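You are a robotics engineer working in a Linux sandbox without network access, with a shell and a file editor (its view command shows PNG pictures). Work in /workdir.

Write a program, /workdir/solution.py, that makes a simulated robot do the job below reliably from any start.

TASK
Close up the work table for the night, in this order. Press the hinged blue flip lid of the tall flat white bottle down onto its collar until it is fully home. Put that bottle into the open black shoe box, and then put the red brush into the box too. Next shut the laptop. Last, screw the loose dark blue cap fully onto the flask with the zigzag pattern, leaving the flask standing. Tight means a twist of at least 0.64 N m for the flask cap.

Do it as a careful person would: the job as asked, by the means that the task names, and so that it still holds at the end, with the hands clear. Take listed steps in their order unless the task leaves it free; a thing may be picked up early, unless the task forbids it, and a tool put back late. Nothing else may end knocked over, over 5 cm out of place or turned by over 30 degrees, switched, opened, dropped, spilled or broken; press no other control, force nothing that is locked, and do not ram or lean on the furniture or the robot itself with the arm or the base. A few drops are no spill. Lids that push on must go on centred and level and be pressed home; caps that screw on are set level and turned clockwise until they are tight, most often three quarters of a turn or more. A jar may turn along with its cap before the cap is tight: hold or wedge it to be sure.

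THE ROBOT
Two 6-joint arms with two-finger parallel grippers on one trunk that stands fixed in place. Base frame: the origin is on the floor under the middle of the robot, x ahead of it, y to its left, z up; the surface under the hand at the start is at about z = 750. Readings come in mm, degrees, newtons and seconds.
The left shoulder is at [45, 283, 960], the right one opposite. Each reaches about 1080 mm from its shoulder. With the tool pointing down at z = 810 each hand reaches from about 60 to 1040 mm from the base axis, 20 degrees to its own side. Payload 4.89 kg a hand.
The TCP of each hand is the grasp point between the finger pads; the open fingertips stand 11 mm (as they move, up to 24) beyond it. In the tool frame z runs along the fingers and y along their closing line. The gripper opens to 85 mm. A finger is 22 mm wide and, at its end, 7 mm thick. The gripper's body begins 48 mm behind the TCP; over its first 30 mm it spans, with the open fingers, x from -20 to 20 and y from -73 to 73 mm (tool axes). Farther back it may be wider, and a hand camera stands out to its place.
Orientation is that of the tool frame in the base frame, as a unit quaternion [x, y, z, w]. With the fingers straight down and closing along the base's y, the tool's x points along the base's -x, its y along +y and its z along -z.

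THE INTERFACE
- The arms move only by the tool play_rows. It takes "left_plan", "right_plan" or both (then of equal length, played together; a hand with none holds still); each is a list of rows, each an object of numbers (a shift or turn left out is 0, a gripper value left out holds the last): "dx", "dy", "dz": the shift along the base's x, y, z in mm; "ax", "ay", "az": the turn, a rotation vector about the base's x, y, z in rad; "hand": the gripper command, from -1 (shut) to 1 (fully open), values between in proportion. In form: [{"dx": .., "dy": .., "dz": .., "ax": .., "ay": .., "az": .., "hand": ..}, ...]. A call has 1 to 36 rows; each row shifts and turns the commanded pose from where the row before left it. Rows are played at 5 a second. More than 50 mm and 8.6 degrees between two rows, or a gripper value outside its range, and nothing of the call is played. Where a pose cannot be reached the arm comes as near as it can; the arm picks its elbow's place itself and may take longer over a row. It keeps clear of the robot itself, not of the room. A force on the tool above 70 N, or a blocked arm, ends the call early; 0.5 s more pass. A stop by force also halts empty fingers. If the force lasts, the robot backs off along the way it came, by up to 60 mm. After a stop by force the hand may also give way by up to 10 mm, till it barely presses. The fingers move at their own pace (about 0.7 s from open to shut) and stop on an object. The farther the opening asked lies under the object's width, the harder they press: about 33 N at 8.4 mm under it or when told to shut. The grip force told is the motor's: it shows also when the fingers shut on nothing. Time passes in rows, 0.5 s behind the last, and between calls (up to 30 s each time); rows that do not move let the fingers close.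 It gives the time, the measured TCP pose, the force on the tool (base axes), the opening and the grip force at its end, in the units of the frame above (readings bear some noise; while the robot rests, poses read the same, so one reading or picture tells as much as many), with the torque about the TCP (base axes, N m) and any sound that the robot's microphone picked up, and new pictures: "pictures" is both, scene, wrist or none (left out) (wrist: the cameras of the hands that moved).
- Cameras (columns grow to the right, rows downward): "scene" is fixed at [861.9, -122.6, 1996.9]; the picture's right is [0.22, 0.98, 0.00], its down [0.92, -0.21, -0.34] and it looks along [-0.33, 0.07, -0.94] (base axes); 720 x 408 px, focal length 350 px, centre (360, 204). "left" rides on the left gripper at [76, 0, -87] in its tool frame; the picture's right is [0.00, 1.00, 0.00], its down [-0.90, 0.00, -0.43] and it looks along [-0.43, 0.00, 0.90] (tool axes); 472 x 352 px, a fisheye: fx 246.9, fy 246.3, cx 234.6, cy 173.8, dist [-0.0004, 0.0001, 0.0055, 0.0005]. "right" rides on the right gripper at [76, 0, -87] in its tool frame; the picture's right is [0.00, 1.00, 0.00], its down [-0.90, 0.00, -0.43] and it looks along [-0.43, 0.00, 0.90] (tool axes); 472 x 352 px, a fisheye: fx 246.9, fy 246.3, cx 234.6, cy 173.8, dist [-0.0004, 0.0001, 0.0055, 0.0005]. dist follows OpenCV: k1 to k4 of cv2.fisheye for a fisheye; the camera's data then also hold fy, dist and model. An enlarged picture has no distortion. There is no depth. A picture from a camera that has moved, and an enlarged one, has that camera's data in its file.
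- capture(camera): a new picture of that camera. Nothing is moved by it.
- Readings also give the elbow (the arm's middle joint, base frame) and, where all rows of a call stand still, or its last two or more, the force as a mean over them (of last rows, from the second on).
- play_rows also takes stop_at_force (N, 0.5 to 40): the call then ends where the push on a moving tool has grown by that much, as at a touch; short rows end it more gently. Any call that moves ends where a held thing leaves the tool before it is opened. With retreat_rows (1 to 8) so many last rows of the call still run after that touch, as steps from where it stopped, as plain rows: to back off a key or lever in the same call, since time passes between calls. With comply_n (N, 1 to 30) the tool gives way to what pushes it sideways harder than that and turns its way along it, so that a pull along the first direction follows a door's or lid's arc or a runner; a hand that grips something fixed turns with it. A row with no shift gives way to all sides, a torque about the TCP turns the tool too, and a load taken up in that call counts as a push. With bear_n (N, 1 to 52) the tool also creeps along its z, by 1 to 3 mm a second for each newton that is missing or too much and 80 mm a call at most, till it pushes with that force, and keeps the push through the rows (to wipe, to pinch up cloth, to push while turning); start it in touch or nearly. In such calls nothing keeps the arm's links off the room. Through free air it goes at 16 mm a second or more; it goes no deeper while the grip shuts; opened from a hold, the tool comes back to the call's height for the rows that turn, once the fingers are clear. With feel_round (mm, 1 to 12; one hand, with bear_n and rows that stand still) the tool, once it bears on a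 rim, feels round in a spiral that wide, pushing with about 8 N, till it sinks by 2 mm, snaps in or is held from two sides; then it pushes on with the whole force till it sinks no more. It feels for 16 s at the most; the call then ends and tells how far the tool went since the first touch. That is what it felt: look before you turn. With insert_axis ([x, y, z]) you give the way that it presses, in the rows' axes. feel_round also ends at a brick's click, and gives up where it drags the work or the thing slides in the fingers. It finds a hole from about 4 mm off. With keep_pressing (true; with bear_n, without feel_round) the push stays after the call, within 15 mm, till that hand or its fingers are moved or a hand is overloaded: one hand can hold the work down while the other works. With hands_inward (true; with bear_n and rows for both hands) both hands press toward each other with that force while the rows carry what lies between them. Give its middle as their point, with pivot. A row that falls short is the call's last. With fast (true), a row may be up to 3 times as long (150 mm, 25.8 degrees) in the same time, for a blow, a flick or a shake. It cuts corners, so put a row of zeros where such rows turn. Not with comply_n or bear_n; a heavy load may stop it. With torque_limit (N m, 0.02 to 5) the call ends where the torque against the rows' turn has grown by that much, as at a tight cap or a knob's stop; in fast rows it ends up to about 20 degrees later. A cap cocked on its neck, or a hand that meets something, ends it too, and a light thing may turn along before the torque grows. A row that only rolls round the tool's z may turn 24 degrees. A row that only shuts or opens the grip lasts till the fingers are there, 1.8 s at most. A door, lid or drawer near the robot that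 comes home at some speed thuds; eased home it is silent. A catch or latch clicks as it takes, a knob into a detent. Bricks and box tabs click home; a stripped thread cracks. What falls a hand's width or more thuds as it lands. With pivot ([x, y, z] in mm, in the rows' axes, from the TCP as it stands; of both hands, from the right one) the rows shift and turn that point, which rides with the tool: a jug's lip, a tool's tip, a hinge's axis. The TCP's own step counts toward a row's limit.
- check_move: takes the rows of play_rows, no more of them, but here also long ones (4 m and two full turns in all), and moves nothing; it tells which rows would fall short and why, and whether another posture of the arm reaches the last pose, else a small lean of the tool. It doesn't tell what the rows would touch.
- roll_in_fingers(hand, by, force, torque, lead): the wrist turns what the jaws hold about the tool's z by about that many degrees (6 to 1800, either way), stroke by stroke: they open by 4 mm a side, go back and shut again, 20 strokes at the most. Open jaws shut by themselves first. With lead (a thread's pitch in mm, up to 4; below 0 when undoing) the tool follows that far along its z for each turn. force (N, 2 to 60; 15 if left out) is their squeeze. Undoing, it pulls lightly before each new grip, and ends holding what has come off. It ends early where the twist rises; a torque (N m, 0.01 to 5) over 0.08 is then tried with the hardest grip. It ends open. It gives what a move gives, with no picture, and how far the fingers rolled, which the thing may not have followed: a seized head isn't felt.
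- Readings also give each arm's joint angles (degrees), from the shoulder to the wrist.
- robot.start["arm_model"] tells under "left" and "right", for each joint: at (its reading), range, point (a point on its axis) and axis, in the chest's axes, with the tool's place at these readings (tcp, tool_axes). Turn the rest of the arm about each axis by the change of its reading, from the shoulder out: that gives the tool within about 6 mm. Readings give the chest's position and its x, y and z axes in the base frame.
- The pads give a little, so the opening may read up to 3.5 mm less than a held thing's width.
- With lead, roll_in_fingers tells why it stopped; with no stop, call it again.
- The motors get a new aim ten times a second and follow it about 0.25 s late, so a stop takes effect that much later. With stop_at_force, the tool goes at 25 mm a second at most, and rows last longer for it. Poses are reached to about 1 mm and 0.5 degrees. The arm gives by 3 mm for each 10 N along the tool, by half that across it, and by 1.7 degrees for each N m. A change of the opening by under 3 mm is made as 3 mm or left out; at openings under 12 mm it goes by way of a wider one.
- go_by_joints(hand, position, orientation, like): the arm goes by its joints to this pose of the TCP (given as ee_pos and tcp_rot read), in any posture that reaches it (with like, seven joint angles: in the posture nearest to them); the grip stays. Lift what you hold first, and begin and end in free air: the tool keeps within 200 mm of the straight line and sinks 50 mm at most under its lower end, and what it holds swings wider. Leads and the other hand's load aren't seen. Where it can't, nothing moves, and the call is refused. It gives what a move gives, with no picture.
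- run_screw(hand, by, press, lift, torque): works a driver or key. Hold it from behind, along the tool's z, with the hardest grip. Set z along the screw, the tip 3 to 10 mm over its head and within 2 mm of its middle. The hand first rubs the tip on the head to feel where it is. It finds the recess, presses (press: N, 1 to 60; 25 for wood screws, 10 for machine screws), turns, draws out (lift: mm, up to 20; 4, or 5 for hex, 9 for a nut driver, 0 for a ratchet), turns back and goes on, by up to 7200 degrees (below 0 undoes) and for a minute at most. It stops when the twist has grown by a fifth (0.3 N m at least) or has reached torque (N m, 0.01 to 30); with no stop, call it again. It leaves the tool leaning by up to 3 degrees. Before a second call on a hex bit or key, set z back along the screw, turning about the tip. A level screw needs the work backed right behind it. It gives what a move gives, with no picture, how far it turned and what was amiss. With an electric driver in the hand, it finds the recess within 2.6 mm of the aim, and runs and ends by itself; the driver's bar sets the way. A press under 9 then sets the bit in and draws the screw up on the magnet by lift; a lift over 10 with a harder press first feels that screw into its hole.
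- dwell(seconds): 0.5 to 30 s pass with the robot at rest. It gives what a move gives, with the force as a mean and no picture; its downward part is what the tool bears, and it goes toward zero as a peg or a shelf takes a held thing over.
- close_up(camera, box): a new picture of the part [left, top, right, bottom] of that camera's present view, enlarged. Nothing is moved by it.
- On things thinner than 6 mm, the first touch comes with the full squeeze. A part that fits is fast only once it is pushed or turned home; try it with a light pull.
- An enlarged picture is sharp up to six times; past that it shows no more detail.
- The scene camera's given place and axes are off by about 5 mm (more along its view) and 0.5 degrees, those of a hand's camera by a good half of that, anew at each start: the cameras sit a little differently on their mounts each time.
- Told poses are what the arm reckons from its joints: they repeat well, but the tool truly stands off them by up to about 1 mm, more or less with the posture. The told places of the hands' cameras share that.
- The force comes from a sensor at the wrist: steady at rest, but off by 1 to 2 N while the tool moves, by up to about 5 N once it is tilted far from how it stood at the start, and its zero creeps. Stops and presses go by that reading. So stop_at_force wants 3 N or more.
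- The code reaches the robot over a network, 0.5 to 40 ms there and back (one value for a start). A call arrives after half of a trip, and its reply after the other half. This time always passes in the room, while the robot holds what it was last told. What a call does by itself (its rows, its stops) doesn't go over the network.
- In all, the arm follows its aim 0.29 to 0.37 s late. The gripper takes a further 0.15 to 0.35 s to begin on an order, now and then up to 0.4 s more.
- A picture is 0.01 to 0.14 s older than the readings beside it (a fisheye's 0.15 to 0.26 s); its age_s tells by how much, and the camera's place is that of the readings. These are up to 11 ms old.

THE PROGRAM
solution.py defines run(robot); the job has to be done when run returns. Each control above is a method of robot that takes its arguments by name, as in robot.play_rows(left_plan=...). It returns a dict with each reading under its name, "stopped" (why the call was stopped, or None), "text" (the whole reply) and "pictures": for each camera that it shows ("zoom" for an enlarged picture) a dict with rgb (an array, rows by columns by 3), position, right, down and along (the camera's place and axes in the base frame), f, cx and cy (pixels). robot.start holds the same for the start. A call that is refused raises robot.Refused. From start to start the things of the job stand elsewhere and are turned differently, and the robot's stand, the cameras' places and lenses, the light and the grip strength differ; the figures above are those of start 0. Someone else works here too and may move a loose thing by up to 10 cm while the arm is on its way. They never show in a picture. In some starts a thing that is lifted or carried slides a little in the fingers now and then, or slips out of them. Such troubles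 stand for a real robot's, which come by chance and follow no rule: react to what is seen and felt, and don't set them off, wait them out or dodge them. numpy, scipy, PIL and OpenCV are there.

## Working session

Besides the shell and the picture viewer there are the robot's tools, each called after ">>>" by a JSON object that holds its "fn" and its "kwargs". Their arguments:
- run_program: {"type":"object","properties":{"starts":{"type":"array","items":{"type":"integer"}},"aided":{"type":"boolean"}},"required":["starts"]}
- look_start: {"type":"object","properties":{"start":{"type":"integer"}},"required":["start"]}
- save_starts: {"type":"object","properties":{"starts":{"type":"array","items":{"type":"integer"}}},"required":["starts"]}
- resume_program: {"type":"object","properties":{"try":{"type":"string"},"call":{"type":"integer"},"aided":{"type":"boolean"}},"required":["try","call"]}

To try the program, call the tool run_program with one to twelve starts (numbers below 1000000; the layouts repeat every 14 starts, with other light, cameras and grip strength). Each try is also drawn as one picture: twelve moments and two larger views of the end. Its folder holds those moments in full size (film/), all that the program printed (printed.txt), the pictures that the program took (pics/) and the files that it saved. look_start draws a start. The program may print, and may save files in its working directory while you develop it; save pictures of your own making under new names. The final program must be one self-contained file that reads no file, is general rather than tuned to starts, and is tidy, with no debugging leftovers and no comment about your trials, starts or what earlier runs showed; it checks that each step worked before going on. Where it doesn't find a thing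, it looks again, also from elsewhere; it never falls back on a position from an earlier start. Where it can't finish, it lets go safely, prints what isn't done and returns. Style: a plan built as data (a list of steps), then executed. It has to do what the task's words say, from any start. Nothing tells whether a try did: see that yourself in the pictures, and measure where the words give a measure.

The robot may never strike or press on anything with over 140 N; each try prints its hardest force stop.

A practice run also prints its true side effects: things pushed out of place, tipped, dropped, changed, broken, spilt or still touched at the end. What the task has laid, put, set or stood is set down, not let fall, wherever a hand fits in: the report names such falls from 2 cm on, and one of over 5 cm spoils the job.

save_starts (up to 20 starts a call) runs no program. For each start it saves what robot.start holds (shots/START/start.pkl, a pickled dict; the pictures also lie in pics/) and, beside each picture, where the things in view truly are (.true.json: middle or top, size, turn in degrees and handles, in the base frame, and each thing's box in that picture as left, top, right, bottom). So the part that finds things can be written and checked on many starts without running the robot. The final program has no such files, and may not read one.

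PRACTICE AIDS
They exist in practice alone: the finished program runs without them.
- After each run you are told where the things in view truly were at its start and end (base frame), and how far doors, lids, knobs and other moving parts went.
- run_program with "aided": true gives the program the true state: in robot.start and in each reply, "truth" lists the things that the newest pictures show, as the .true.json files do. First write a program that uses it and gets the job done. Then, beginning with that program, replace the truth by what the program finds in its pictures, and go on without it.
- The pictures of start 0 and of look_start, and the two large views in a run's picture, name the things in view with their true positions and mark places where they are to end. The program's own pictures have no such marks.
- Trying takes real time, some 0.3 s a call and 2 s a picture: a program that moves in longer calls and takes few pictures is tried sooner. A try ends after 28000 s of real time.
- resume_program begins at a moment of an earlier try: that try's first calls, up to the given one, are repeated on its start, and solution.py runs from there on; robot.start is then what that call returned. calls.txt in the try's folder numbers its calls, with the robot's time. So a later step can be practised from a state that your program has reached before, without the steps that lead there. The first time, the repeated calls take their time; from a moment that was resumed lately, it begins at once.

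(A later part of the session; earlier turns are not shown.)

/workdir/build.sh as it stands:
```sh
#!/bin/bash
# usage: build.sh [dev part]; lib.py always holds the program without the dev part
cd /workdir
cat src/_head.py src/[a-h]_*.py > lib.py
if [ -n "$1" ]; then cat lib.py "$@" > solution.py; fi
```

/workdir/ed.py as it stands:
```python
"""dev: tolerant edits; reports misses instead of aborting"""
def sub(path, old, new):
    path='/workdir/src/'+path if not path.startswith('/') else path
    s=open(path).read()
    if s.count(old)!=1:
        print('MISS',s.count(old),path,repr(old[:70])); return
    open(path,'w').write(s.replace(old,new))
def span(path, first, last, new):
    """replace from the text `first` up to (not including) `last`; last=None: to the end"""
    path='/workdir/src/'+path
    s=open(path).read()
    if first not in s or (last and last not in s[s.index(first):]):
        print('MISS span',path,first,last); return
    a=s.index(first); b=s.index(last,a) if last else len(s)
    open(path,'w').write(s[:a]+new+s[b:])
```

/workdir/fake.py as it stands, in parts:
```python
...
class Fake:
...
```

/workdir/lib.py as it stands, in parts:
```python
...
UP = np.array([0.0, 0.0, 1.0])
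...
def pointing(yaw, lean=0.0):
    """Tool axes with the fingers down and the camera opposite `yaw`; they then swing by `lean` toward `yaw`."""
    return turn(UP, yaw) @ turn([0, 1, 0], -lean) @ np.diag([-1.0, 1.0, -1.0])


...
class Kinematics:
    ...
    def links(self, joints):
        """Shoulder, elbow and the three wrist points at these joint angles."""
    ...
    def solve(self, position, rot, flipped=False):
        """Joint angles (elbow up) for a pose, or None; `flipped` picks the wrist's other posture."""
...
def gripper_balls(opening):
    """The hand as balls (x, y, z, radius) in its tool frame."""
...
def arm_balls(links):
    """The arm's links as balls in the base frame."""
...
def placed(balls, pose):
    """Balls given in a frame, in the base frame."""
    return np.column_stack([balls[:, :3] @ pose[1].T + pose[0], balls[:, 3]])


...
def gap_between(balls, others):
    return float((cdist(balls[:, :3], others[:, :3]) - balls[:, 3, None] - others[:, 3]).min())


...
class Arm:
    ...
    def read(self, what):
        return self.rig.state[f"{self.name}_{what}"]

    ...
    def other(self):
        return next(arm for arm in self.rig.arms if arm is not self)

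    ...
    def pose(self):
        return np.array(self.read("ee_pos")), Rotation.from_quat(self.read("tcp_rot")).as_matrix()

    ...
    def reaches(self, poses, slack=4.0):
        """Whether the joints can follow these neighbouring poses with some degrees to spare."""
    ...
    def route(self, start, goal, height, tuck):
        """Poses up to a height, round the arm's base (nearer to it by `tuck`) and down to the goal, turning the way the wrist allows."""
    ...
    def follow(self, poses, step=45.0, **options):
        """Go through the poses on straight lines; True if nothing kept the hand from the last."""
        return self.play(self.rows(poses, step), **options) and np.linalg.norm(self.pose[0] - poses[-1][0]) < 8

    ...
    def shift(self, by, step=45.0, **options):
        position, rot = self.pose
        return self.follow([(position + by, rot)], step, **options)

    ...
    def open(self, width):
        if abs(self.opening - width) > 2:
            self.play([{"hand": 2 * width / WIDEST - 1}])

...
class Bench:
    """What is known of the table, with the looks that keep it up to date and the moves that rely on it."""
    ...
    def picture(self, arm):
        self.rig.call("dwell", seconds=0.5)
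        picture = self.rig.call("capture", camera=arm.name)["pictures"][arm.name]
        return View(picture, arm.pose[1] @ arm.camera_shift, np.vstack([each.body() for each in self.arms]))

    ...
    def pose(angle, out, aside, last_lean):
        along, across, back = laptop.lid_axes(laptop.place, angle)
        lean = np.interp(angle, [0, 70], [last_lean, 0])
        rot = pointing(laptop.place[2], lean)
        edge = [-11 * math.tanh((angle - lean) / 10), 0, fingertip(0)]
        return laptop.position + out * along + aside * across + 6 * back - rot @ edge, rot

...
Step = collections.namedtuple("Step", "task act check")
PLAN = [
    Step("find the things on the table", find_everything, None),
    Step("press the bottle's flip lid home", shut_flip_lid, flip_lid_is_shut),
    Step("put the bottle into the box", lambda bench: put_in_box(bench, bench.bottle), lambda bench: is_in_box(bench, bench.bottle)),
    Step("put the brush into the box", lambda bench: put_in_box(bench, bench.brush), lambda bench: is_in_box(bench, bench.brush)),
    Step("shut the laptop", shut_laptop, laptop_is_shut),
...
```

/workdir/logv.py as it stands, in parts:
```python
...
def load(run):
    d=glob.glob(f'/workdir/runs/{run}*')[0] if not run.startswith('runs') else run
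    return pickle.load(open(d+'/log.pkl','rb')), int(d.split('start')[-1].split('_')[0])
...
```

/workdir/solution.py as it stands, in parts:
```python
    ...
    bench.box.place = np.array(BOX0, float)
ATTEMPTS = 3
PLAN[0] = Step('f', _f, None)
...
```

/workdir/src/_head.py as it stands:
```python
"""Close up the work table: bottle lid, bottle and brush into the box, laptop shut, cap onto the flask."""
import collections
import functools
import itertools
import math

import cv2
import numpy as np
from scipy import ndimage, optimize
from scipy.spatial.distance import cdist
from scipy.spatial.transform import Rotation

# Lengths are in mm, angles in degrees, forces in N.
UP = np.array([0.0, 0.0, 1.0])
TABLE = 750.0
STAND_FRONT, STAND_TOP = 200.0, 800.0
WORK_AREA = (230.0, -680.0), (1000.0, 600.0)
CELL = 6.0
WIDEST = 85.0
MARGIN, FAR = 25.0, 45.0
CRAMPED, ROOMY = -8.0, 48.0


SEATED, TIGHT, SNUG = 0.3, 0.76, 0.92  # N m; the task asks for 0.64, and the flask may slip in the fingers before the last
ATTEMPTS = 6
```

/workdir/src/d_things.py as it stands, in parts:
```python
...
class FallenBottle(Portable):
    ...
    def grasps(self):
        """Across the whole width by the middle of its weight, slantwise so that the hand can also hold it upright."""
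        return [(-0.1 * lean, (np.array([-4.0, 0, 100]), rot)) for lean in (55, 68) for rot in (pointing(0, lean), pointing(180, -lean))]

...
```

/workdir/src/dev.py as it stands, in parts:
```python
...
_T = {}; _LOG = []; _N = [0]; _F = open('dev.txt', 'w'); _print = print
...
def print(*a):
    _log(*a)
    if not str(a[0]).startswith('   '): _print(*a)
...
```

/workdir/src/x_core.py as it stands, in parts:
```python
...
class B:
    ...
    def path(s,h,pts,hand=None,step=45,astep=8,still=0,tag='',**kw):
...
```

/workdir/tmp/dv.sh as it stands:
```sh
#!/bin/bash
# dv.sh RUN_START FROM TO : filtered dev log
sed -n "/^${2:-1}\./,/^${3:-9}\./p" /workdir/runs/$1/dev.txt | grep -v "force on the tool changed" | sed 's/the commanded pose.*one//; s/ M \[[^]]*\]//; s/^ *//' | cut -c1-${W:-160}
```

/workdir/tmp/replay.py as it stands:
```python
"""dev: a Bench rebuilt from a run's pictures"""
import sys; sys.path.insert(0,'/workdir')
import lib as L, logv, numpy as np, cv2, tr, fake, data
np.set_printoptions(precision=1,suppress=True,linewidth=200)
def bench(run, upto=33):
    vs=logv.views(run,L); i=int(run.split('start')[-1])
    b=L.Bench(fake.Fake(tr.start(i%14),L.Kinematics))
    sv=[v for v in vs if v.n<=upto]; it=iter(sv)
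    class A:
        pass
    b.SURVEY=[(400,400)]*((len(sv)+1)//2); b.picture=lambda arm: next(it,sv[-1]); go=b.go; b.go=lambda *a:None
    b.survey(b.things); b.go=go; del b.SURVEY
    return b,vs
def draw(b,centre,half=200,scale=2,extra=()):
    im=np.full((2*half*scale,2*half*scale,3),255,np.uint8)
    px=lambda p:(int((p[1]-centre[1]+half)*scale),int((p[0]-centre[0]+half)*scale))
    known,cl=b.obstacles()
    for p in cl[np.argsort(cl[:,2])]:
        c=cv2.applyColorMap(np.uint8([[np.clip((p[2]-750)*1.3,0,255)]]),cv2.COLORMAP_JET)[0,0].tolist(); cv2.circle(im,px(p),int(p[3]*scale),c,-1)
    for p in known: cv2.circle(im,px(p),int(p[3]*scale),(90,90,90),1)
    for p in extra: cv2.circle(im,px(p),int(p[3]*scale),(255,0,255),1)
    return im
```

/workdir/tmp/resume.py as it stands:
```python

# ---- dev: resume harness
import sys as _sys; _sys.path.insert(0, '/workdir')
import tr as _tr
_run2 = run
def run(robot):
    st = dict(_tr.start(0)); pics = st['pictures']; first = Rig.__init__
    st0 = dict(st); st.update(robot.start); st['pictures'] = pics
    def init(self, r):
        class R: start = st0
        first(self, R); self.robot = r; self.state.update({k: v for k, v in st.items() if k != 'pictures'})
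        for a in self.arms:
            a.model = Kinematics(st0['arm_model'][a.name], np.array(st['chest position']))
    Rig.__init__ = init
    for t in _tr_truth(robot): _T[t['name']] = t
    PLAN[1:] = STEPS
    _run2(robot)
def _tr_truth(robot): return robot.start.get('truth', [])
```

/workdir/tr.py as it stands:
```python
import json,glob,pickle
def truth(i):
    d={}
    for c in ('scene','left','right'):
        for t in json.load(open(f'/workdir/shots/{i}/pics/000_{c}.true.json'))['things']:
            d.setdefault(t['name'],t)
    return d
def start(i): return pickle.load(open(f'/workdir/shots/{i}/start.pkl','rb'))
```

```bash
cd /workdir && sed -n '183,191p' runs/033_start40/calls.txt; cp tmp/x1.py tmp/x1_fall.py; cat > tmp/x1.py <<'E'

def _f(bench):
    arm = bench.arms[0]
    bench.picture(arm)
    for k in range(12):
        arm.shift(10 * UP, 20)
        t = _T['cream cleaner']
        print(arm.rig.state['time'], arm.pose[0].round(0), arm.opening, arm.read('force'), arm.read('moment'), (t['centre'] - arm.pose[0]).round(0), t['tilt'], t['yaw'], _T['shoe box']['centre'], _T['shoe box'].get('tilt'))
        if k in (1, 4): bench.picture(arm)
ATTEMPTS = 1
PLAN[0] = Step('f', _f, None)
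STEPS = [Step('n', lambda b: None, None)]
E
./build.sh src/dev.py tmp/resume.py tmp/x1.py
```

```text
183 295.9 s play_rows
184 297.7 s play_rows
185 298.7 s dwell
186 298.7 s capture
187 300.7 s play_rows
188 301.9 s play_rows
189 304.0 s play_rows
190 307.1 s play_rows
191 308.8 s play_rows
```

>>> {"fn": "resume_program", "kwargs": {"try": "033_start40", "call": 187, "aided": true}}

```text
start 40: the program ran to its end; ended at 315 s after 18 calls; force stops 0; side effects: cream cleaner is still touched; picture: runs/034_start40/film.png
truly, at the start (base frame, mm): cream cleaner flip lid middle [328.0, -4.0, 974.0], turned to 110.0 degrees (shut 0.0, open 150.0); cream cleaner middle [345.0, 21.0, 853.0], turned 146.0 degrees; shoe box middle [505.0, 381.0, 808.0], turned 146.0 degrees; red sole brush middle [676.0, 9.0, 770.0], turned 78.0 degrees; laptop lid middle [728.0, 268.0, 866.0], turned to 111.0 degrees (shut 0.0, open 111.0); zigzag-patterned flask middle [515.0, -148.0, 850.0], turned 91.0 degrees; foam cleaner pump middle [646.0, 77.0, 908.0], slid to -0.0 (shut 0.0, open 13.0); pump collar middle [650.0, 79.0, 823.0], turned -60.0 degrees; steel bowl middle [687.0, -144.0, 798.0], turned 90.0 degrees; foam cleaner bottle middle [650.0, 79.0, 812.0], turned -60.0 degrees
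truly, at the end (base frame, mm): cream cleaner flip lid middle [563.0, 267.0, 893.0], turned to -0.0 degrees (shut 0.0, open 150.0); cream cleaner middle [482.0, 196.0, 893.0], turned 131.0 degrees; shoe box middle [521.0, 407.0, 808.0], turned 157.0 degrees; red sole brush middle [676.0, 9.0, 770.0], turned 78.0 degrees; laptop lid middle [728.0, 268.0, 866.0], turned to 111.0 degrees (shut 0.0, open 111.0); zigzag-patterned flask middle [515.0, -148.0, 850.0], turned 91.0 degrees; foam cleaner pump middle [646.0, 77.0, 908.0], slid to -0.0 (shut 0.0, open 13.0); pump collar middle [650.0, 79.0, 823.0], turned -60.0 degrees; foam cleaner bottle middle [650.0, 79.0, 812.0], turned -60.0 degrees; laptop esc key middle [769.0, 120.0, 765.0], slid to -0.0 (shut 0.0, open 2.0); laptop f one key middle [774.0, 138.0, 765.0], slid to -0.0 (shut 0.0, open 2.0); laptop f two key middle [779.0, 156.0, 765.0], slid to -0.0 (shut 0.0, open 2.0); laptop f three key middle [784.0, 174.0, 765.0], slid to -0.0 (shut 0.0, open 2.0); laptop f four key middle [789.0, 192.0, 765.0], slid to -0.0 (shut 0.0, open 2.0); laptop f five key middle [794.0, 211.0, 765.0], slid to -0.0 (shut 0.0, open 2.0); laptop grave key middle [784.0, 115.0, 765.0], slid to -0.0 (shut 0.0, open 2.0)
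truly, parts that move: cream cleaner flip lid turns from 0 (shut) to 150 (open) degrees: 110 at the start, -0 to 110 on the way, -0 at the end; laptop lid turns from 0 (shut) to 111 (open) degrees: 111 at the start, 111 to 111 on the way, 111 at the end; foam cleaner pump slides from 0 (shut) to 13 (open) mm: -0 at the start, -0 to -0 on the way, -0 at the end; laptop esc key slides from 0 (shut) to 2 (open) mm: -0 at the start, -0 to -0 on the way, -0 at the end; laptop f one key slides from 0 (shut) to 2 (open) mm: -0 at the start, -0 to -0 on the way, -0 at the end; laptop f two key slides from 0 (shut) to 2 (open) mm: -0 at the start, -0 to -0 on the way, -0 at the end; laptop grave key slides from 0 (shut) to 2 (open) mm: -0 at the start, -0 to -0 on the way, -0 at the end; laptop one key slides from 0 (shut) to 2 (open) mm: -0 at the start, -0 to -0 on the way, -0 at the end
1. f
302.7 [482. 197. 786.] 79.2 [0.0, 1.0, -7.7] [-0.12, -0.02, 0.02] [-0. -0. -4.] 90 131.0 [521.0, 407.0, 808.0] 0
303.6 [483. 197. 797.] 79.2 [0.0, 0.8, -8.4] [-0.1, 0.0, 0.02] [-1. -1. -5.] 90 131.0 [521.0, 407.0, 808.0] 0
305.6 [482. 197. 807.] 79.2 [0.1, 0.6, -8.5] [-0.08, 0.01, 0.0] [-0. -1. -4.] 90 131.0 [521.0, 407.0, 808.0] 0
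306.4 [482. 197. 817.] 79.2 [0.1, 0.6, -8.2] [-0.06, 0.01, -0.01] [ 0. -0. -4.] 90 131.0 [521.0, 407.0, 808.0] 0
307.3 [481. 197. 827.] 79.2 [0.1, 0.5, -8.6] [-0.06, 0.01, -0.01] [-0.  0. -5.] 90 131.0 [521.0, 407.0, 808.0] 0
309.3 [482. 198. 838.] 79.2 [-0.2, 0.8, -8.2] [-0.08, -0.04, 0.01] [-0. -0. -4.] 90 131.0 [521.0, 407.0, 808.0] 0
310.1 [482. 197. 847.] 79.2 [-0.2, 0.5, -8.1] [-0.05, -0.05, 0.0] [ 0. -0. -4.] 90 131.0 [521.0, 407.0, 808.0] 0
311.0 [482. 197. 857.] 79.2 [-0.6, 0.7, -8.2] [-0.08, -0.09, 0.03] [-1.  0. -4.] 90 131.0 [521.0, 407.0, 808.0] 0
311.9 [482. 198. 867.] 79.2 [-0.2, 0.7, -8.6] [-0.09, -0.03, 0.01] [-1. -1. -5.] 90 131.0 [521.0, 407.0, 808.0] 0
312.8 [482. 197. 877.] 79.2 [-0.3, 0.6, -8.1] [-0.06, -0.06, 0.02] [-0. -1. -4.] 90 131.0 [521.0, 407.0, 808.0] 0
313.7 [482. 197. 888.] 79.2 [-0.3, 0.7, -8.4] [-0.09, -0.05, 0.02] [-0.  0. -4.] 90 131.0 [521.0, 407.0, 808.0] 0
314.6 [482. 197. 898.] 79.2 [-0.1, 0.8, -8.1] [-0.09, -0.04, 0.0] [ 0. -1. -4.] 90 131.0 [521.0, 407.0, 808.0] 0
2. n
Done.
```

```bash
cd /workdir && cat > tmp/x1.py <<'E'

def _f(bench):
    arm = bench.arms[0]
    def show():
        t = _T['cream cleaner']
        print(arm.rig.state['time'], arm.pose[0].round(0), arm.opening, arm.read('force'), arm.read('moment'), (t['centre'] - arm.pose[0]).round(0), t['tilt'], t['yaw'], _T['shoe box']['centre'], _T['shoe box'].get('tilt'))
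    arm.shift(10 * UP, 5); show()
    for k in range(3):
        arm.shift(60 * UP, 20); show()
    for k in range(3):
        arm.shift(-160 * UP, 20); show()
        arm.shift(160 * UP, 20); show()
ATTEMPTS = 1
PLAN[0] = Step('f', _f, None)
STEPS = [Step('n', lambda b: None, None)]
E
./build.sh src/dev.py tmp/resume.py tmp/x1.py
```

```text
(no output)
```

>>> {"fn": "resume_program", "kwargs": {"try": "033_start40", "call": 187, "aided": true}}

```text
start 40: the program ran to its end; ended at 319 s after 10 calls; force stops 0; side effects: cream cleaner is still touched; picture: runs/035_start40/film.png
truly, at the start (base frame, mm): cream cleaner flip lid middle [328.0, -4.0, 974.0], turned to 110.0 degrees (shut 0.0, open 150.0); cream cleaner middle [345.0, 21.0, 853.0], turned 146.0 degrees; shoe box middle [505.0, 381.0, 808.0], turned 146.0 degrees; red sole brush middle [676.0, 9.0, 770.0], turned 78.0 degrees; laptop lid middle [728.0, 268.0, 866.0], turned to 111.0 degrees (shut 0.0, open 111.0); zigzag-patterned flask middle [515.0, -148.0, 850.0], turned 91.0 degrees; foam cleaner pump middle [646.0, 77.0, 908.0], slid to -0.0 (shut 0.0, open 13.0); pump collar middle [650.0, 79.0, 823.0], turned -60.0 degrees; steel bowl middle [687.0, -144.0, 798.0], turned 90.0 degrees; foam cleaner bottle middle [650.0, 79.0, 812.0], turned -60.0 degrees
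truly, at the end (base frame, mm): cream cleaner flip lid middle [562.0, 267.0, 954.0], turned to -0.0 degrees (shut 0.0, open 150.0); cream cleaner middle [482.0, 197.0, 960.0], turned 131.0 degrees; shoe box middle [521.0, 407.0, 808.0], turned 157.0 degrees; red sole brush middle [676.0, 9.0, 770.0], turned 78.0 degrees; laptop lid middle [728.0, 268.0, 866.0], turned to 111.0 degrees (shut 0.0, open 111.0); zigzag-patterned flask middle [515.0, -148.0, 850.0], turned 91.0 degrees; foam cleaner pump middle [646.0, 77.0, 908.0], slid to -0.0 (shut 0.0, open 13.0); pump collar middle [650.0, 79.0, 823.0], turned -60.0 degrees; foam cleaner bottle middle [650.0, 79.0, 812.0], turned -60.0 degrees; laptop esc key middle [769.0, 120.0, 765.0], slid to -0.0 (shut 0.0, open 2.0); laptop f one key middle [774.0, 138.0, 765.0], slid to -0.0 (shut 0.0, open 2.0); laptop f two key middle [779.0, 156.0, 765.0], slid to -0.0 (shut 0.0, open 2.0); laptop f three key middle [784.0, 174.0, 765.0], slid to -0.0 (shut 0.0, open 2.0); laptop f four key middle [789.0, 192.0, 765.0], slid to -0.0 (shut 0.0, open 2.0); laptop f five key middle [794.0, 211.0, 765.0], slid to -0.0 (shut 0.0, open 2.0); laptop grave key middle [784.0, 115.0, 765.0], slid to -0.0 (shut 0.0, open 2.0)
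truly, parts that move: cream cleaner flip lid turns from 0 (shut) to 150 (open) degrees: 110 at the start, -0 to 110 on the way, -0 at the end; laptop lid turns from 0 (shut) to 111 (open) degrees: 111 at the start, 111 to 111 on the way, 111 at the end; foam cleaner pump slides from 0 (shut) to 13 (open) mm: -0 at the start, -0 to -0 on the way, -0 at the end; laptop esc key slides from 0 (shut) to 2 (open) mm: -0 at the start, -0 to -0 on the way, -0 at the end; laptop f one key slides from 0 (shut) to 2 (open) mm: -0 at the start, -0 to -0 on the way, -0 at the end; laptop f two key slides from 0 (shut) to 2 (open) mm: -0 at the start, -0 to -0 on the way, -0 at the end; laptop f three key slides from 0 (shut) to 2 (open) mm: -0 at the start, -0 to -0 on the way, -0 at the end; laptop f four key slides from 0 (shut) to 2 (open) mm: -0 at the start, -0 to -0 on the way, -0 at the end
1. f
301.8 [482. 197. 786.] 79.2 [0.1, 1.1, -8.6] [-0.14, 0.02, 0.01] [ 0. -0. -4.] 90 131.0 [521.0, 407.0, 808.0] 0
303.1 [482. 198. 848.] 79.2 [-0.2, 0.9, -8.2] [-0.1, -0.05, 0.03] [ 0. -1. -5.] 90 131.0 [521.0, 407.0, 808.0] 0
304.4 [481. 197. 907.] 79.2 [-0.4, 0.9, -8.2] [-0.11, -0.05, 0.03] [-0.  0. -4.] 90 131.0 [521.0, 407.0, 808.0] 0
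305.6 [482. 197. 968.] 79.2 [-0.1, 0.8, -8.3] [-0.07, -0.03, 0.02] [-0. -0. -5.] 90 131.0 [521.0, 407.0, 808.0] 0
307.9 [482. 197. 807.] 79.2 [-0.2, 0.8, -7.7] [-0.06, -0.07, 0.03] [-0. -1. -4.] 90 131.0 [521.0, 407.0, 808.0] 0
310.2 [481. 197. 967.] 79.2 [-0.2, 0.3, -8.3] [-0.03, -0.04, 0.0] [-0. -0. -7.] 93 131.0 [521.0, 407.0, 808.0] 0
312.5 [482. 197. 808.] 79.2 [-0.4, 0.7, -7.7] [-0.07, -0.07, 0.02] [-1. -1. -7.] 93 131.0 [521.0, 407.0, 808.0] 0
314.8 [482. 198. 967.] 79.2 [-0.2, 0.7, -8.0] [-0.08, -0.04, 0.01] [ 0. -0. -7.] 93 131.0 [521.0, 407.0, 808.0] 0
317.1 [482. 197. 808.] 79.2 [0.1, 0.5, -7.8] [-0.04, -0.03, -0.01] [-1. -0. -6.] 93 131.0 [521.0, 407.0, 808.0] 0
319.3 [482. 197. 967.] 79.2 [0.1, 0.5, -8.1] [-0.04, -0.01, 0.01] [-0.  0. -7.] 93 131.0 [521.0, 407.0, 808.0] 0
2. n
Done.
```

```bash
cd /workdir && python3 - <<'E'
from ed import *
sub('d_things.py','np.array([-4.0, 0, 100])','np.array([1.5, 0, 98])')
sub('_head.py','ATTEMPTS = 6','ATTEMPTS = 8')
E
cp tmp/x1_fall.py tmp/x1.py; sed -i 's/^ATTEMPTS = 3/ATTEMPTS = 5/; s/STEPS = .*/STEPS = PLAN[2:4] + PLAN[-1:]/' tmp/x1.py; ./build.sh src/dev.py tmp/resume.py tmp/x1.py
```

```text
(no output)
```

>>> {"fn": "resume_program", "kwargs": {"try": "022_start40", "call": 101, "aided": true}}

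```text
start 40: the program ran to its end; ended at 327 s after 102 calls; force stops 0; side effects: none; picture: runs/036_start40/film.png
truly, at the start (base frame, mm): cream cleaner flip lid middle [328.0, -4.0, 974.0], turned to 110.0 degrees (shut 0.0, open 150.0); cream cleaner middle [345.0, 21.0, 853.0], turned 146.0 degrees; shoe box middle [505.0, 381.0, 808.0], turned 146.0 degrees; red sole brush middle [676.0, 9.0, 770.0], turned 78.0 degrees; laptop lid middle [728.0, 268.0, 866.0], turned to 111.0 degrees (shut 0.0, open 111.0); zigzag-patterned flask middle [515.0, -148.0, 850.0], turned 91.0 degrees; foam cleaner pump middle [646.0, 77.0, 908.0], slid to -0.0 (shut 0.0, open 13.0); pump collar middle [650.0, 79.0, 823.0], turned -60.0 degrees; steel bowl middle [687.0, -144.0, 798.0], turned 90.0 degrees; foam cleaner bottle middle [650.0, 79.0, 812.0], turned -60.0 degrees
truly, at the end (base frame, mm): cream cleaner flip lid middle [461.0, 178.0, 960.0], turned to -0.0 degrees (shut 0.0, open 150.0); cream cleaner middle [461.0, 178.0, 853.0], turned 133.0 degrees; shoe box middle [521.0, 407.0, 808.0], turned 157.0 degrees; red sole brush middle [676.0, 9.0, 770.0], turned 78.0 degrees; laptop lid middle [728.0, 268.0, 866.0], turned to 111.0 degrees (shut 0.0, open 111.0); zigzag-patterned flask middle [515.0, -148.0, 850.0], turned 91.0 degrees; foam cleaner pump middle [646.0, 77.0, 908.0], slid to -0.0 (shut 0.0, open 13.0); pump collar middle [650.0, 79.0, 823.0], turned -60.0 degrees; foam cleaner bottle middle [650.0, 79.0, 812.0], turned -60.0 degrees; laptop esc key middle [769.0, 120.0, 765.0], slid to -0.0 (shut 0.0, open 2.0); laptop f one key middle [774.0, 138.0, 765.0], slid to -0.0 (shut 0.0, open 2.0); laptop f two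 key middle [779.0, 156.0, 765.0], slid to -0.0 (shut 0.0, open 2.0); laptop f three key middle [784.0, 174.0, 765.0], slid to -0.0 (shut 0.0, open 2.0); laptop f four key middle [789.0, 192.0, 765.0], slid to -0.0 (shut 0.0, open 2.0); laptop grave key middle [784.0, 115.0, 765.0], slid to -0.0 (shut 0.0, open 2.0); laptop one key middle [789.0, 134.0, 765.0], slid to -0.0 (shut 0.0, open 2.0)
truly, parts that move: cream cleaner flip lid turns from 0 (shut) to 150 (open) degrees: 110 at the start, 0 to 110 on the way, -0 at the end; laptop lid turns from 0 (shut) to 111 (open) degrees: 111 at the start, 111 to 111 on the way, 111 at the end; foam cleaner pump slides from 0 (shut) to 13 (open) mm: -0 at the start, -0 to -0 on the way, -0 at the end; laptop esc key slides from 0 (shut) to 2 (open) mm: -0 at the start, -0 to -0 on the way, -0 at the end; laptop f one key slides from 0 (shut) to 2 (open) mm: -0 at the start, -0 to -0 on the way, -0 at the end; laptop f two key slides from 0 (shut) to 2 (open) mm: -0 at the start, -0 to -0 on the way, -0 at the end; laptop grave key slides from 0 (shut) to 2 (open) mm: -0 at the start, -0 to -0 on the way, -0 at the end; laptop one key slides from 0 (shut) to 2 (open) mm: -0 at the start, -0 to -0 on the way, -0 at the end
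1. f
2. put the bottle into the box
  the left arm was stopped on its way
  the left arm was stopped on its way
  the left arm was stopped on its way
  the left arm was stopped on its way
  the left arm was stopped on its way
  the left arm was stopped on its way
  the left arm was stopped on its way
  the left arm was stopped on its way
  the left arm was stopped on its way
  the left arm was stopped on its way
Not done: put the bottle into the box; put the brush into the box
```

```bash
cd /workdir && W=330 tmp/dv.sh 036_start40 2 9 | sed -n '6,24p'
```

```text
[find 71] fallen bottle 3v True q0.78 [481. 195.  42.] err [ 2.  -1.9  1.2]
[best] take the fallen bottle: 51 of 2/2 ['left'] [-68]
[still 74] fallen bottle True q0.40
[truth 81] cream cleaner [481.0, 199.0, 773.0] -> [482.0, 197.0, 773.0] yaw 131.0->131.0 tilt 90
[hold 87 t=304.6] fallen bottle tcp [479. 194. 780.] w 79.2 g 38.9 F [0.0, 1.0, -7.9] in hand [-2.  0. -2.] tilt 90
[hold 88 t=306.9] fallen bottle tcp [480. 194. 927.] w 79.2 g 39.2 F [-0.3, 0.7, -8.6] in hand [-2.  0. -2.] tilt 90
[best] lay the fallen bottle down: 56 of 19/100 [] []
[hold 89 t=311.1] fallen bottle tcp [472. 192. 887.] w 79.2 g 39.3 F [-1.4, -1.6, -5.6] in hand [-2.  0. -2.] tilt 9
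[hold 90 t=315.4] fallen bottle tcp [472. 192. 887.] w 79.2 g 38.9 F [-1.4, -1.7, -5.6] in hand [-2.  0. -3.] tilt 9
[short 90] left by [ 1.  1. 51.] F [-1.4, -1.7, -5.6] 'time: 315.4\nleft_ee_pos: [472.2, 191.6, 887.2]\nleft_tcp_rot: [-0.316, 0.811, 0.177, 0.459]\nleft_force: [-1.4, -1.7, -5.6]\nleft_moment: [0.02, 0.07, 0.1]\nleft_grip_width: 79.2\nleft_gripper_force: 38.9\n'
[hold 91 t=316.4] fallen bottle tcp [472. 191. 887.] w 85.3 g 0.0 F [-1.7, -3.0, 2.3] in hand [38. -2.  3.] tilt 0
[short 92] left by [ 48.  44. -38.] F [-1.4, -1.5, 0.7] 'time: 317.3\nleft_ee_pos: [465.8, 185.9, 891.8]\nleft_tcp_rot: [-0.316, 0.809, 0.179, 0.462]\nleft_force: [-1.4, -1.5, 0.7]\nleft_moment: [0.03, 0.05, 0.07]\nleft_grip_width: 85.3\nleft_gripper_force: 0.0\nl'
[short 93] left by [ -64. -204. -256.] F [-1.2, -1.4, 0.8] 'time: 318.2\nleft_ee_pos: [466.2, 186.2, 892.5]\nleft_tcp_rot: [-0.315, 0.809, 0.179, 0.462]\nleft_force: [-1.2, -1.4, 0.8]\nleft_moment: [0.01, 0.07, 0.08]\nleft_grip_width: 85.3\nleft_gripper_force: 0.0\nl'
the left arm was stopped on its way
[short 94] left by [  66. -214. -268.] F [-1.1, -1.6, 0.7] 'time: 319.2\nleft_ee_pos: [466.2, 186.2, 892.5]\nleft_tcp_rot: [-0.315, 0.81, 0.178, 0.462]\nleft_force: [-1.1, -1.6, 0.7]\nleft_moment: [0.04, 0.07, 0.1]\nleft_grip_width: 85.3\nleft_gripper_force: 0.1\nlef'
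the left arm was stopped on its way
[short 95] left by [  66. -214. -268.] F [-1.0, -1.5, 0.9] 'time: 320.2\nleft_ee_pos: [466.2, 186.2, 892.5]\nleft_tcp_rot: [-0.315, 0.809, 0.179, 0.462]\nleft_force: [-1.0, -1.5, 0.9]\nleft_moment: [0.02, 0.1, 0.1]\nleft_grip_width: 85.3\nleft_gripper_force: 0.1\nlef'
the left arm was stopped on its way
[short 96] left by [  66. -214. -268.] F [-1.2, -1.7, 0.8] 'time: 321.1\nleft_ee_pos: [466.2, 186.2, 892.5]\nleft_tcp_rot: [-0.315, 0.809, 0.179, 0.462]\nleft_force: [-1.2, -1.7, 0.8]\nleft_moment: [0.05, 0.06, 0.11]\nleft_grip_width: 85.3\nleft_gripper_force: 0.1\nl'
```

```bash
cd /workdir && cat > tmp/x1.py <<'E'

def _f(bench):
    arm = bench.arms[0]
    print(arm.pose, arm.read('joint angles'), arm.model.solve(*arm.pose))
    for by in ([0, 0, -40], [0, 0, 40], [-30, -30, 30], [40, 0, 0]):
        rows = arm.rows([(arm.pose[0] + by, arm.pose[1])], 10)
        r = bench.rig.robot.check_move(left_plan=rows)
        print(by, {k: v for k, v in r.items() if k != 'truth'})
    arm.shift(-40 * UP, 10)
    print(arm.rig.state['text'])
ATTEMPTS = 1
PLAN[0] = Step('f', _f, None)
STEPS = [Step('n', lambda b: None, None)]
E
./build.sh src/dev.py tmp/resume.py tmp/x1.py
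```

```text
(no output)
```

>>> {"fn": "resume_program", "kwargs": {"try": "036_start40", "call": 190}}

```text
start 40: the program ran to its end; ended at 313 s after 5 calls; force stops 0; side effects: cream cleaner is still touched; picture: runs/037_start40/film.png
truly, at the start (base frame, mm): cream cleaner flip lid middle [328.0, -4.0, 974.0], turned to 110.0 degrees (shut 0.0, open 150.0); cream cleaner middle [345.0, 21.0, 853.0], turned 146.0 degrees; shoe box middle [505.0, 381.0, 808.0], turned 146.0 degrees; red sole brush middle [676.0, 9.0, 770.0], turned 78.0 degrees; laptop lid middle [728.0, 268.0, 866.0], turned to 111.0 degrees (shut 0.0, open 111.0); zigzag-patterned flask middle [515.0, -148.0, 850.0], turned 91.0 degrees; foam cleaner pump middle [646.0, 77.0, 908.0], slid to -0.0 (shut 0.0, open 13.0); pump collar middle [650.0, 79.0, 823.0], turned -60.0 degrees; steel bowl middle [687.0, -144.0, 798.0], turned 90.0 degrees; foam cleaner bottle middle [650.0, 79.0, 812.0], turned -60.0 degrees
truly, at the end (base frame, mm): cream cleaner flip lid middle [479.0, 198.0, 961.0], turned to -0.0 degrees (shut 0.0, open 150.0); cream cleaner middle [469.0, 189.0, 854.0], turned 133.0 degrees; shoe box middle [521.0, 407.0, 808.0], turned 157.0 degrees; red sole brush middle [676.0, 9.0, 770.0], turned 78.0 degrees; laptop lid middle [728.0, 268.0, 866.0], turned to 111.0 degrees (shut 0.0, open 111.0); zigzag-patterned flask middle [515.0, -148.0, 850.0], turned 91.0 degrees; pump collar middle [650.0, 79.0, 823.0], turned -60.0 degrees; foam cleaner bottle middle [650.0, 79.0, 812.0], turned -60.0 degrees; foam cleaner pump middle [646.0, 77.0, 908.0], slid to -0.0 (shut 0.0, open 13.0); laptop esc key middle [769.0, 120.0, 765.0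], slid to -0.0 (shut 0.0, open 2.0); laptop f one key middle [774.0, 138.0, 765.0], slid to -0.0 (shut 0.0, open 2.0); laptop f two key middle [779.0, 156.0, 765.0], slid to -0.0 (shut 0.0, open 2.0); laptop f three key middle [784.0, 174.0, 765.0], slid to -0.0 (shut 0.0, open 2.0); laptop f four key middle [789.0, 192.0, 765.0], slid to -0.0 (shut 0.0, open 2.0); laptop grave key middle [784.0, 115.0, 765.0], slid to -0.0 (shut 0.0, open 2.0); laptop one key middle [789.0, 134.0, 765.0], slid to -0.0 (shut 0.0, open 2.0)
truly, parts that move: cream cleaner flip lid turns from 0 (shut) to 150 (open) degrees: 110 at the start, -0 to 110 on the way, -0 at the end; laptop lid turns from 0 (shut) to 111 (open) degrees: 111 at the start, 111 to 111 on the way, 111 at the end; foam cleaner pump slides from 0 (shut) to 13 (open) mm: -0 at the start, -0 to -0 on the way, -0 at the end; laptop esc key slides from 0 (shut) to 2 (open) mm: -0 at the start, -0 to -0 on the way, -0 at the end; laptop f one key slides from 0 (shut) to 2 (open) mm: -0 at the start, -0 to -0 on the way, -0 at the end; laptop f two key slides from 0 (shut) to 2 (open) mm: -0 at the start, -0 to -0 on the way, -0 at the end; laptop grave key slides from 0 (shut) to 2 (open) mm: -0 at the start, -0 to -0 on the way, -0 at the end; laptop one key slides from 0 (shut) to 2 (open) mm: -0 at the start, -0 to -0 on the way, -0 at the end
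1. f
(array([472.8, 191.9, 887.3]), array([[-0.37651917, -0.68029809,  0.62883052],
       [-0.3539766 ,  0.73292545,  0.58096545],
       [-0.85611558, -0.00384666, -0.51677009]])) [37.5, 25.0, 0.0, 131.7, 172.3, 147.6, 71.8] [ 37.46862654  24.99624728 131.65365434 172.39916259 147.53017235  71.77532875]
[0, 0, -40] {'stopped': None, 'text': 'every row is in reach', 'every row is in reach': '', 'pictures': {}}
[0, 0, 40] {'stopped': None, 'text': "left hand would fall short: row 3, 4 (row 3: the arm would meet the robot's body; short by 6.0 mm and 0.0 degrees; no clear posture reaches the last pose from here; it does with the tool turned by [-6.0, -5.0, -13.0] degrees about the base axes)", 'left hand would fall short': "row 3, 4 (row 3: the arm would meet the robot's body; short by 6.0 mm and 0.0 degrees; no clear posture reaches the last pose from here; it does with the tool turned by [-6.0, -5.0, -13.0] degrees about the base axes)", 'pictures': {}}
[-30, -30, 30] {'stopped': None, 'text': "left hand would fall short: row 2, 3, 4, 5, 6 (row 2: the arm would meet the robot's body; short by 9.0 mm and 0.0 degrees; another posture of the arm reaches the last pose)", 'left hand would fall short': "row 2, 3, 4, 5, 6 (row 2: the arm would meet the robot's body; short by 9.0 mm and 0.0 degrees; another posture of the arm reaches the last pose)", 'pictures': {}}
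[40, 0, 0] {'stopped': None, 'text': 'every row is in reach', 'every row is in reach': '', 'pictures': {}}
time: 312.6
left_ee_pos: [471.5, 191.1, 850.5]
left_tcp_rot: [-0.318, 0.81, 0.179, 0.459]
left_force: [-2.1, -1.4, 5.3]
left_moment: [0.1, 0.18, 0.14]
left_grip_width: 78.8
left_gripper_force: 37.0
left_joint angles: [37.7, 31.3, 0.0, 131.8, 178.4, 147.8, 72.1]
left_elbow: [229.9, 279.1, 1323.0]
right_ee_pos: [307.4, -695.0, 1190.4]
right_tcp_rot: [0.174, 0.985, -0.002, -0.001]
right_force: [-0.2, -0.2, 0.1]
right_moment: [0.03, -0.03, -0.01]
right_grip_width: 85.3
right_gripper_force: 0.0
right_joint angles: [-69.1, -19.3, 0.0, 98.8, 79.6, 90.2, -49.1]
right_elbow: [16.0, -285.8, 1360.8]
left joints allow a turn about the tool's z of: [240.0, -100.0]
chest position: [-0.2, -0.1, 959.9]
chest axes: [[1.0, 0.0, 0.0], [0.0, 1.0, 0.0], [0.0, 0.0, 1.0]]
2. n
Done.
```

```bash
cd /workdir && cat > tmp/x2.py <<'E'

import re as _re
def _f(bench):
    rng = np.random.default_rng(1); out = []
    for arm in bench.arms:
        arm.follow(arm.route(arm.pose, arm.parking, 0, 0))
    for arm in bench.arms:
        n = 0
        while n < 220:
            goal = np.array([rng.uniform(250, 750), rng.uniform(-150, 560) * arm.outward, rng.uniform(800, 1150)]), pointing(rng.uniform(0, 360), rng.uniform(-70, 70) if n % 4 == 0 else rng.choice([-1, 1]) * rng.uniform(40, 70))
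            if not arm.reaches([goal]): continue
            poses = arm.route(arm.pose, goal, 0, 0)
            if not arm.reaches(poses): continue
            j = arm.model.solve(*goal)
            if n % 2 and not (j[3] > 130 or j[2] > 125 or abs(j[4] - 90) > 45): continue
            poses = [poses[int(k)] for k in sorted(set(np.linspace(0, len(poses) - 1, 36).round()))]
            rows = arm.rows(poses, 1000, 100)
            try: r = bench.rig.robot.check_move(**{arm.name + '_plan': rows})
            except bench.rig.robot.Refused as e: print('   refused', e); continue
            out.append((arm.name, poses, r['text'])); n += 1
    _pk.dump((out, bench.rig.state['chest position']), open('probe.pkl', 'wb'))
    print(sum('every row' in o[2] for o in out), len(out))
PLAN[:] = [Step('f', _f, None), PLAN[-1]]
E
./build.sh src/dev.py tmp/x2.py
```

```text
(no output)
```

>>> {"fn": "run_program", "kwargs": {"starts": [0]}}

```text
start 0: the program ran to its end; ended at 17 s after 442 calls; force stops 0; side effects: none; picture: runs/038_start0/film.png
truly, at the start (base frame, mm): cream cleaner flip lid middle [360.0, 52.0, 974.0], turned to 110.0 degrees (shut 0.0, open 150.0); cream cleaner middle [385.0, 35.0, 853.0], turned 56.0 degrees; shoe box middle [456.0, 375.0, 808.0], turned -173.0 degrees; red sole brush middle [726.0, 9.0, 770.0], turned 79.0 degrees; laptop lid middle [777.0, 268.0, 866.0], turned to 111.0 degrees (shut 0.0, open 111.0); zigzag-patterned flask middle [522.0, -465.0, 850.0], turned 49.0 degrees; foam cleaner pump middle [696.0, 77.0, 908.0], slid to -0.0 (shut 0.0, open 13.0); flask cap middle [500.0, -350.0, 761.0], turned 90.0 degrees; pump collar middle [700.0, 79.0, 823.0], turned -60.0 degrees; stiff nylon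 shoe brush middle [725.0, -408.0, 768.0], turned 99.0 degrees; narrow detail brush middle [732.0, -327.0, 755.0], turned 107.0 degrees
truly, at the end (base frame, mm): cream cleaner flip lid middle [360.0, 52.0, 974.0], turned to 110.0 degrees (shut 0.0, open 150.0); cream cleaner middle [385.0, 35.0, 853.0], turned 56.0 degrees; shoe box middle [456.0, 375.0, 808.0], turned -173.0 degrees; red sole brush middle [726.0, 9.0, 770.0], turned 79.0 degrees; laptop lid middle [777.0, 268.0, 866.0], turned to 111.0 degrees (shut 0.0, open 111.0); zigzag-patterned flask middle [522.0, -465.0, 850.0], turned 49.0 degrees
truly, parts that move: cream cleaner flip lid turns from 0 (shut) to 150 (open) degrees: 110 at the start, 110 to 110 on the way, 110 at the end; laptop lid turns from 0 (shut) to 111 (open) degrees: 111 at the start, 111 to 111 on the way, 111 at the end; foam cleaner pump slides from 0 (shut) to 13 (open) mm: -0 at the start, -0 to -0 on the way, -0 at the end
1. f
416 440
2. take the hands clear
Done.
```

```bash
cd /workdir && cat > tmp/t55.py <<'E'
import sys; sys.path.insert(0,"/workdir/tmp")
from replay import *
import pickle,re
out,ch=pickle.load(open('runs/038_start0/probe.pkl','rb'))
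b=L.Bench(fake.Fake(tr.start(0),L.Kinematics)); A={a.name:a for a in b.arms}
def gaps(a,p):
    j=a.model.solve(*p); ab=L.arm_balls(a.model.links(j)); h=L.placed(L.gripper_balls(85),p)
    up,fore,w=ab[:8],ab[11:21],ab[21:]
    near=h[L.gripper_balls(85)[:,2]>-160]
    return j,[L.gap_between(near,fore),L.gap_between(h,fore[:-1]),L.gap_between(w[4:],fore[:-2]),L.gap_between(np.vstack([h,w]),up),L.gap_between(np.vstack([h,w,fore]),a.other.parked)]
good=[]
for name,poses,text in out:
    a=A[name]
    if 'every row' in text: good+= [[*gaps(a,p)[0],*gaps(a,p)[1]] for p in poses[-8:]]; continue
    k=int(re.search(r'\(row (\d+)',text).group(1))
    j,g=gaps(a,poses[min(k,len(poses))-1]); print(name[0],k,len(poses),poses[min(k,len(poses))-1][0].round(0),j.round(0),np.round(g),re.search(r'\(row \d+: (.*?) degrees',text).group(1)[14:])
good=np.array(good); print('good min',good.min(0)); print('1%',np.percentile(good,1,axis=0)); print('5%',np.percentile(good,5,axis=0)); print('max',good.max(0))
p=(np.array([472.8, 191.9, 917.3]), np.array([[-0.37651917, -0.68029809,  0.62883052],[-0.3539766 ,  0.73292545,  0.58096545],[-0.85611558, -0.00384666, -0.51677009]])); print(gaps(A['left'],p))
E
python3 tmp/t55.py
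```

```text
l 13 14 [ 652.  360. 1080.] [ 13.  17. 104. 139. 150.  70.] [ 18.  60.  57. 260. 456.] meet the robot's body; short by 27.0 mm and 4.0
l 22 24 [ 548.  189. 1086.] [  33.   10.  109.  128.  150. -101.] [ 22.  63.  56. 249. 289.] meet the robot's body; short by 15.0 mm and 3.0
l 26 27 [344. -94. 871.] [ 63.  44.  74.  76. 128. 145.] [ 49.  73.  54. 270.   6.] meet the other arm; short by 29.0 mm and 2.0
l 17 18 [661. 487. 944.] [   1.   30.  108.  150.  151. -104.] [ 18.  61.  58. 255. 553.] meet the robot's body; short by 27.0 mm and 7.0
l 26 27 [ 345. -124. 1027.] [ 60.  41.  53.  55. 116. 151.] [ 70.  76.  56. 272.  28.] meet the other arm; short by 6.0 mm and 0.0
l 21 21 [367. 358. 972.] [ 28.  -3. 148. 141. 158. -87.] [ 16.  58.  57.  89. 370.] meet the robot's body; short by 19.0 mm and 7.0
l 19 21 [ 458.   78. 1117.] [ 48.   5. 114. 143. 148.  62.] [ 19.  61.  58. 236. 161.] meet the robot's body; short by 18.0 mm and 1.0
l 11 12 [361. 434. 982.] [ -88.  -52.  148.   58.   47. -139.] [140. 117.  55.  23. 256.] meet the robot's body; short by 4.0 mm and 1.0
l 18 18 [ 276.  121. 1017.] [ 67.   2. 147. 182. 154.  53.] [ 10.  40.  63.  96. 284.] meet the robot's body; short by 34.0 mm and 4.0
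l 25 26 [ 368.  -97. 1073.] [ 66.  21.  90. 102. 147. 100.] [ 31.  73.  54. 269. -19.] meet the other arm; short by 38.0 mm and 2.0
l 21 24 [ 520.  187. 1137.] [  35.    2.  110.  128.  147. -108.] [ 23.  64.  56. 246. 267.] meet the robot's body; short by 10.0 mm and 2.0
l 19 21 [ 608.  418. 1117.] [  9.  10. 104. 119. 153. -96.] [ 19.  58.  55. 258. 467.] meet the robot's body; short by 15.0 mm and 4.0
l 19 21 [609. 385. 978.] [  11.   20.  118.  157.  147. -113.] [ 22.  64.  59. 227. 477.] meet the robot's body; short by 14.0 mm and 4.0
r 23 28 [710. -81. 967.] [  33.   39.   86.  145.  146. -114.] [ 24.  67.  58. 276. 332.] meet the robot's body; short by 5.0 mm and 1.0
r 26 27 [466. -95. 823.] [  44.   51.  129.  234.  138. -152.] [ 38.  38.  45. 166. 309.] meet the robot's body; short by 7.0 mm and 2.0
r 25 27 [509.  39. 928.] [ 53.  35.  97. 134. 152. -91.] [ 25.  67.  57. 269. 126.] meet the robot's body; short by 18.0 mm and 3.0
r 14 14 [ 700. -447.  912.] [  4.  36. 102. 151. 148.  74.] [ 23.  66.  59. 266. 549.] meet the robot's body; short by 15.0 mm and 2.0
r 12 13 [ 599. -421.  976.] [  8.  20. 118. 152. 150.  74.] [ 19.  61.  59. 226. 497.] meet the robot's body; short by 25.0 mm and 4.0
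r 15 15 [ 338. -395.  948.] [-71. -16. 143.  66.  56.  17.] [134. 116.  55.   7. 450.] meet the robot's body; short by 9.0 mm and 3.0
r 21 21 [ 254. -294. 1065.] [ -46.  -23.  129.   39.   67. -171.] [124. 102.  57.   9. 459.] meet the robot's body; short by 16.0 mm and 6.0
r 15 15 [ 307. -324.  881.] [-59.  -8. 151.  82.  58.  16.] [132. 118.  54.  12. 506.] meet the robot's body; short by 29.0 mm and 6.0
r 11 12 [ 438. -306. 1015.] [ 28.  -2. 138. 152. 151.  72.] [ 16.  59.  59. 140. 344.] meet the robot's body; short by 24.0 mm and 4.0
r 18 18 [ 480. -467. 1008.] [  5.   3. 130. 135. 152. -92.] [ 23.  65.  57. 179. 477.] meet the robot's body; short by 10.0 mm and 4.0
r 23 24 [ 379. -238.  994.] [  42.   -3.  141.  148.  151. -102.] [ 20.  63.  58. 123. 284.] meet the robot's body; short by 23.0 mm and 7.0
good min [-105.3  -60.4   24.6   22.8   20.5 -170.8  -12.3    5.    37.1   37.1   59.7]
1% [ -69.4  -43.1   49.2   41.9   28.7 -160.6    5.2   30.5   53.6   73.8  119.8]
5% [ -54.3  -29.1   64.2   56.3   37.2 -143.9   24.7   50.9   54.1  114.   215.7]
max [ 71.6  71.4 154.7 257.4 158.5 170.9 152.7 128.2  63.4 283.5 722. ]
(array([ 37.5,  20.2, 131.1, 167. , 147.5,  71.8]), [22.530018051763633, 64.03423168501077, 60.83227712721691, 176.36857883111043, 293.12455673358295])
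```

```bash
cd /workdir && cat > tmp/t56.py <<'E'
exec(open('tmp/t55.py').read().split('def gaps')[0])
def f(a,p):
    j=a.model.solve(*p); lk=a.model.links(j); fore=np.linspace(lk[1],lk[2],40)
    return [j[3],j[4]]+[np.linalg.norm(fore-(p[0]-d*p[1][:,2]),axis=1).min() for d in (60,100,130,160,190)]
G,B=[],[]
for name,poses,text in out:
    a=A[name]
    if 'every row' in text: G+=[f(a,p) for p in poses]; continue
    k=int(re.search(r'\(row (\d+)',text).group(1))
    G+=[f(a,p) for p in poses[:k-1]]
    if 'other arm' not in text and a.model.solve(*poses[k-1])[4]>120: B.append(f(a,poses[k-1]))
G,B=np.array(G),np.array(B)
for c in range(2,7): print(c,np.sort(B[:,c])[::-1][:6],np.sort(G[:,c])[:6],(G[:,c]<B[:,c].max()).sum(),len(G))
import matplotlib; matplotlib.use('Agg'); import matplotlib.pyplot as P
P.plot(G[:,0],G[:,1],'.',ms=2); P.plot(B[:,0],B[:,1],'rx'); P.savefig('tmp/m.png',dpi=90)
E
python3 tmp/t56.py
```

```text
2 [157.8 145.2 143.3 142.7 141.9 141.8] [127.6 128.3 128.8 130.3 131.5 132.2] 278 8834
3 [137.6 128.5 126.8 126.3 125.6 125.5] [113.  113.6 114.  115.4 116.4 117. ] 231 8834
4 [127.3 123.2 121.8 121.5 120.9 120.7] [110.6 111.1 111.4 112.5 113.3 113.9] 144 8834
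5 [125.1 124.1 123.9 123.4 123.3 122.5] [116.2 116.5 116.7 117.5 118.1 118.5] 49 8834
6 [133.9 133.3 133.2 132.9 132.8 132. ] [128.7 128.9 129.  129.4 129.5 129.8] 54 8834Traceback (most recent call last):
  File "/workdir/tmp/t56.py", line 14, in <module>
    import matplotlib; matplotlib.use('Agg'); import matplotlib.pyplot as P
    ^^^^^^^^^^^^^^^^^
ModuleNotFoundError: No module named 'matplotlib'
```

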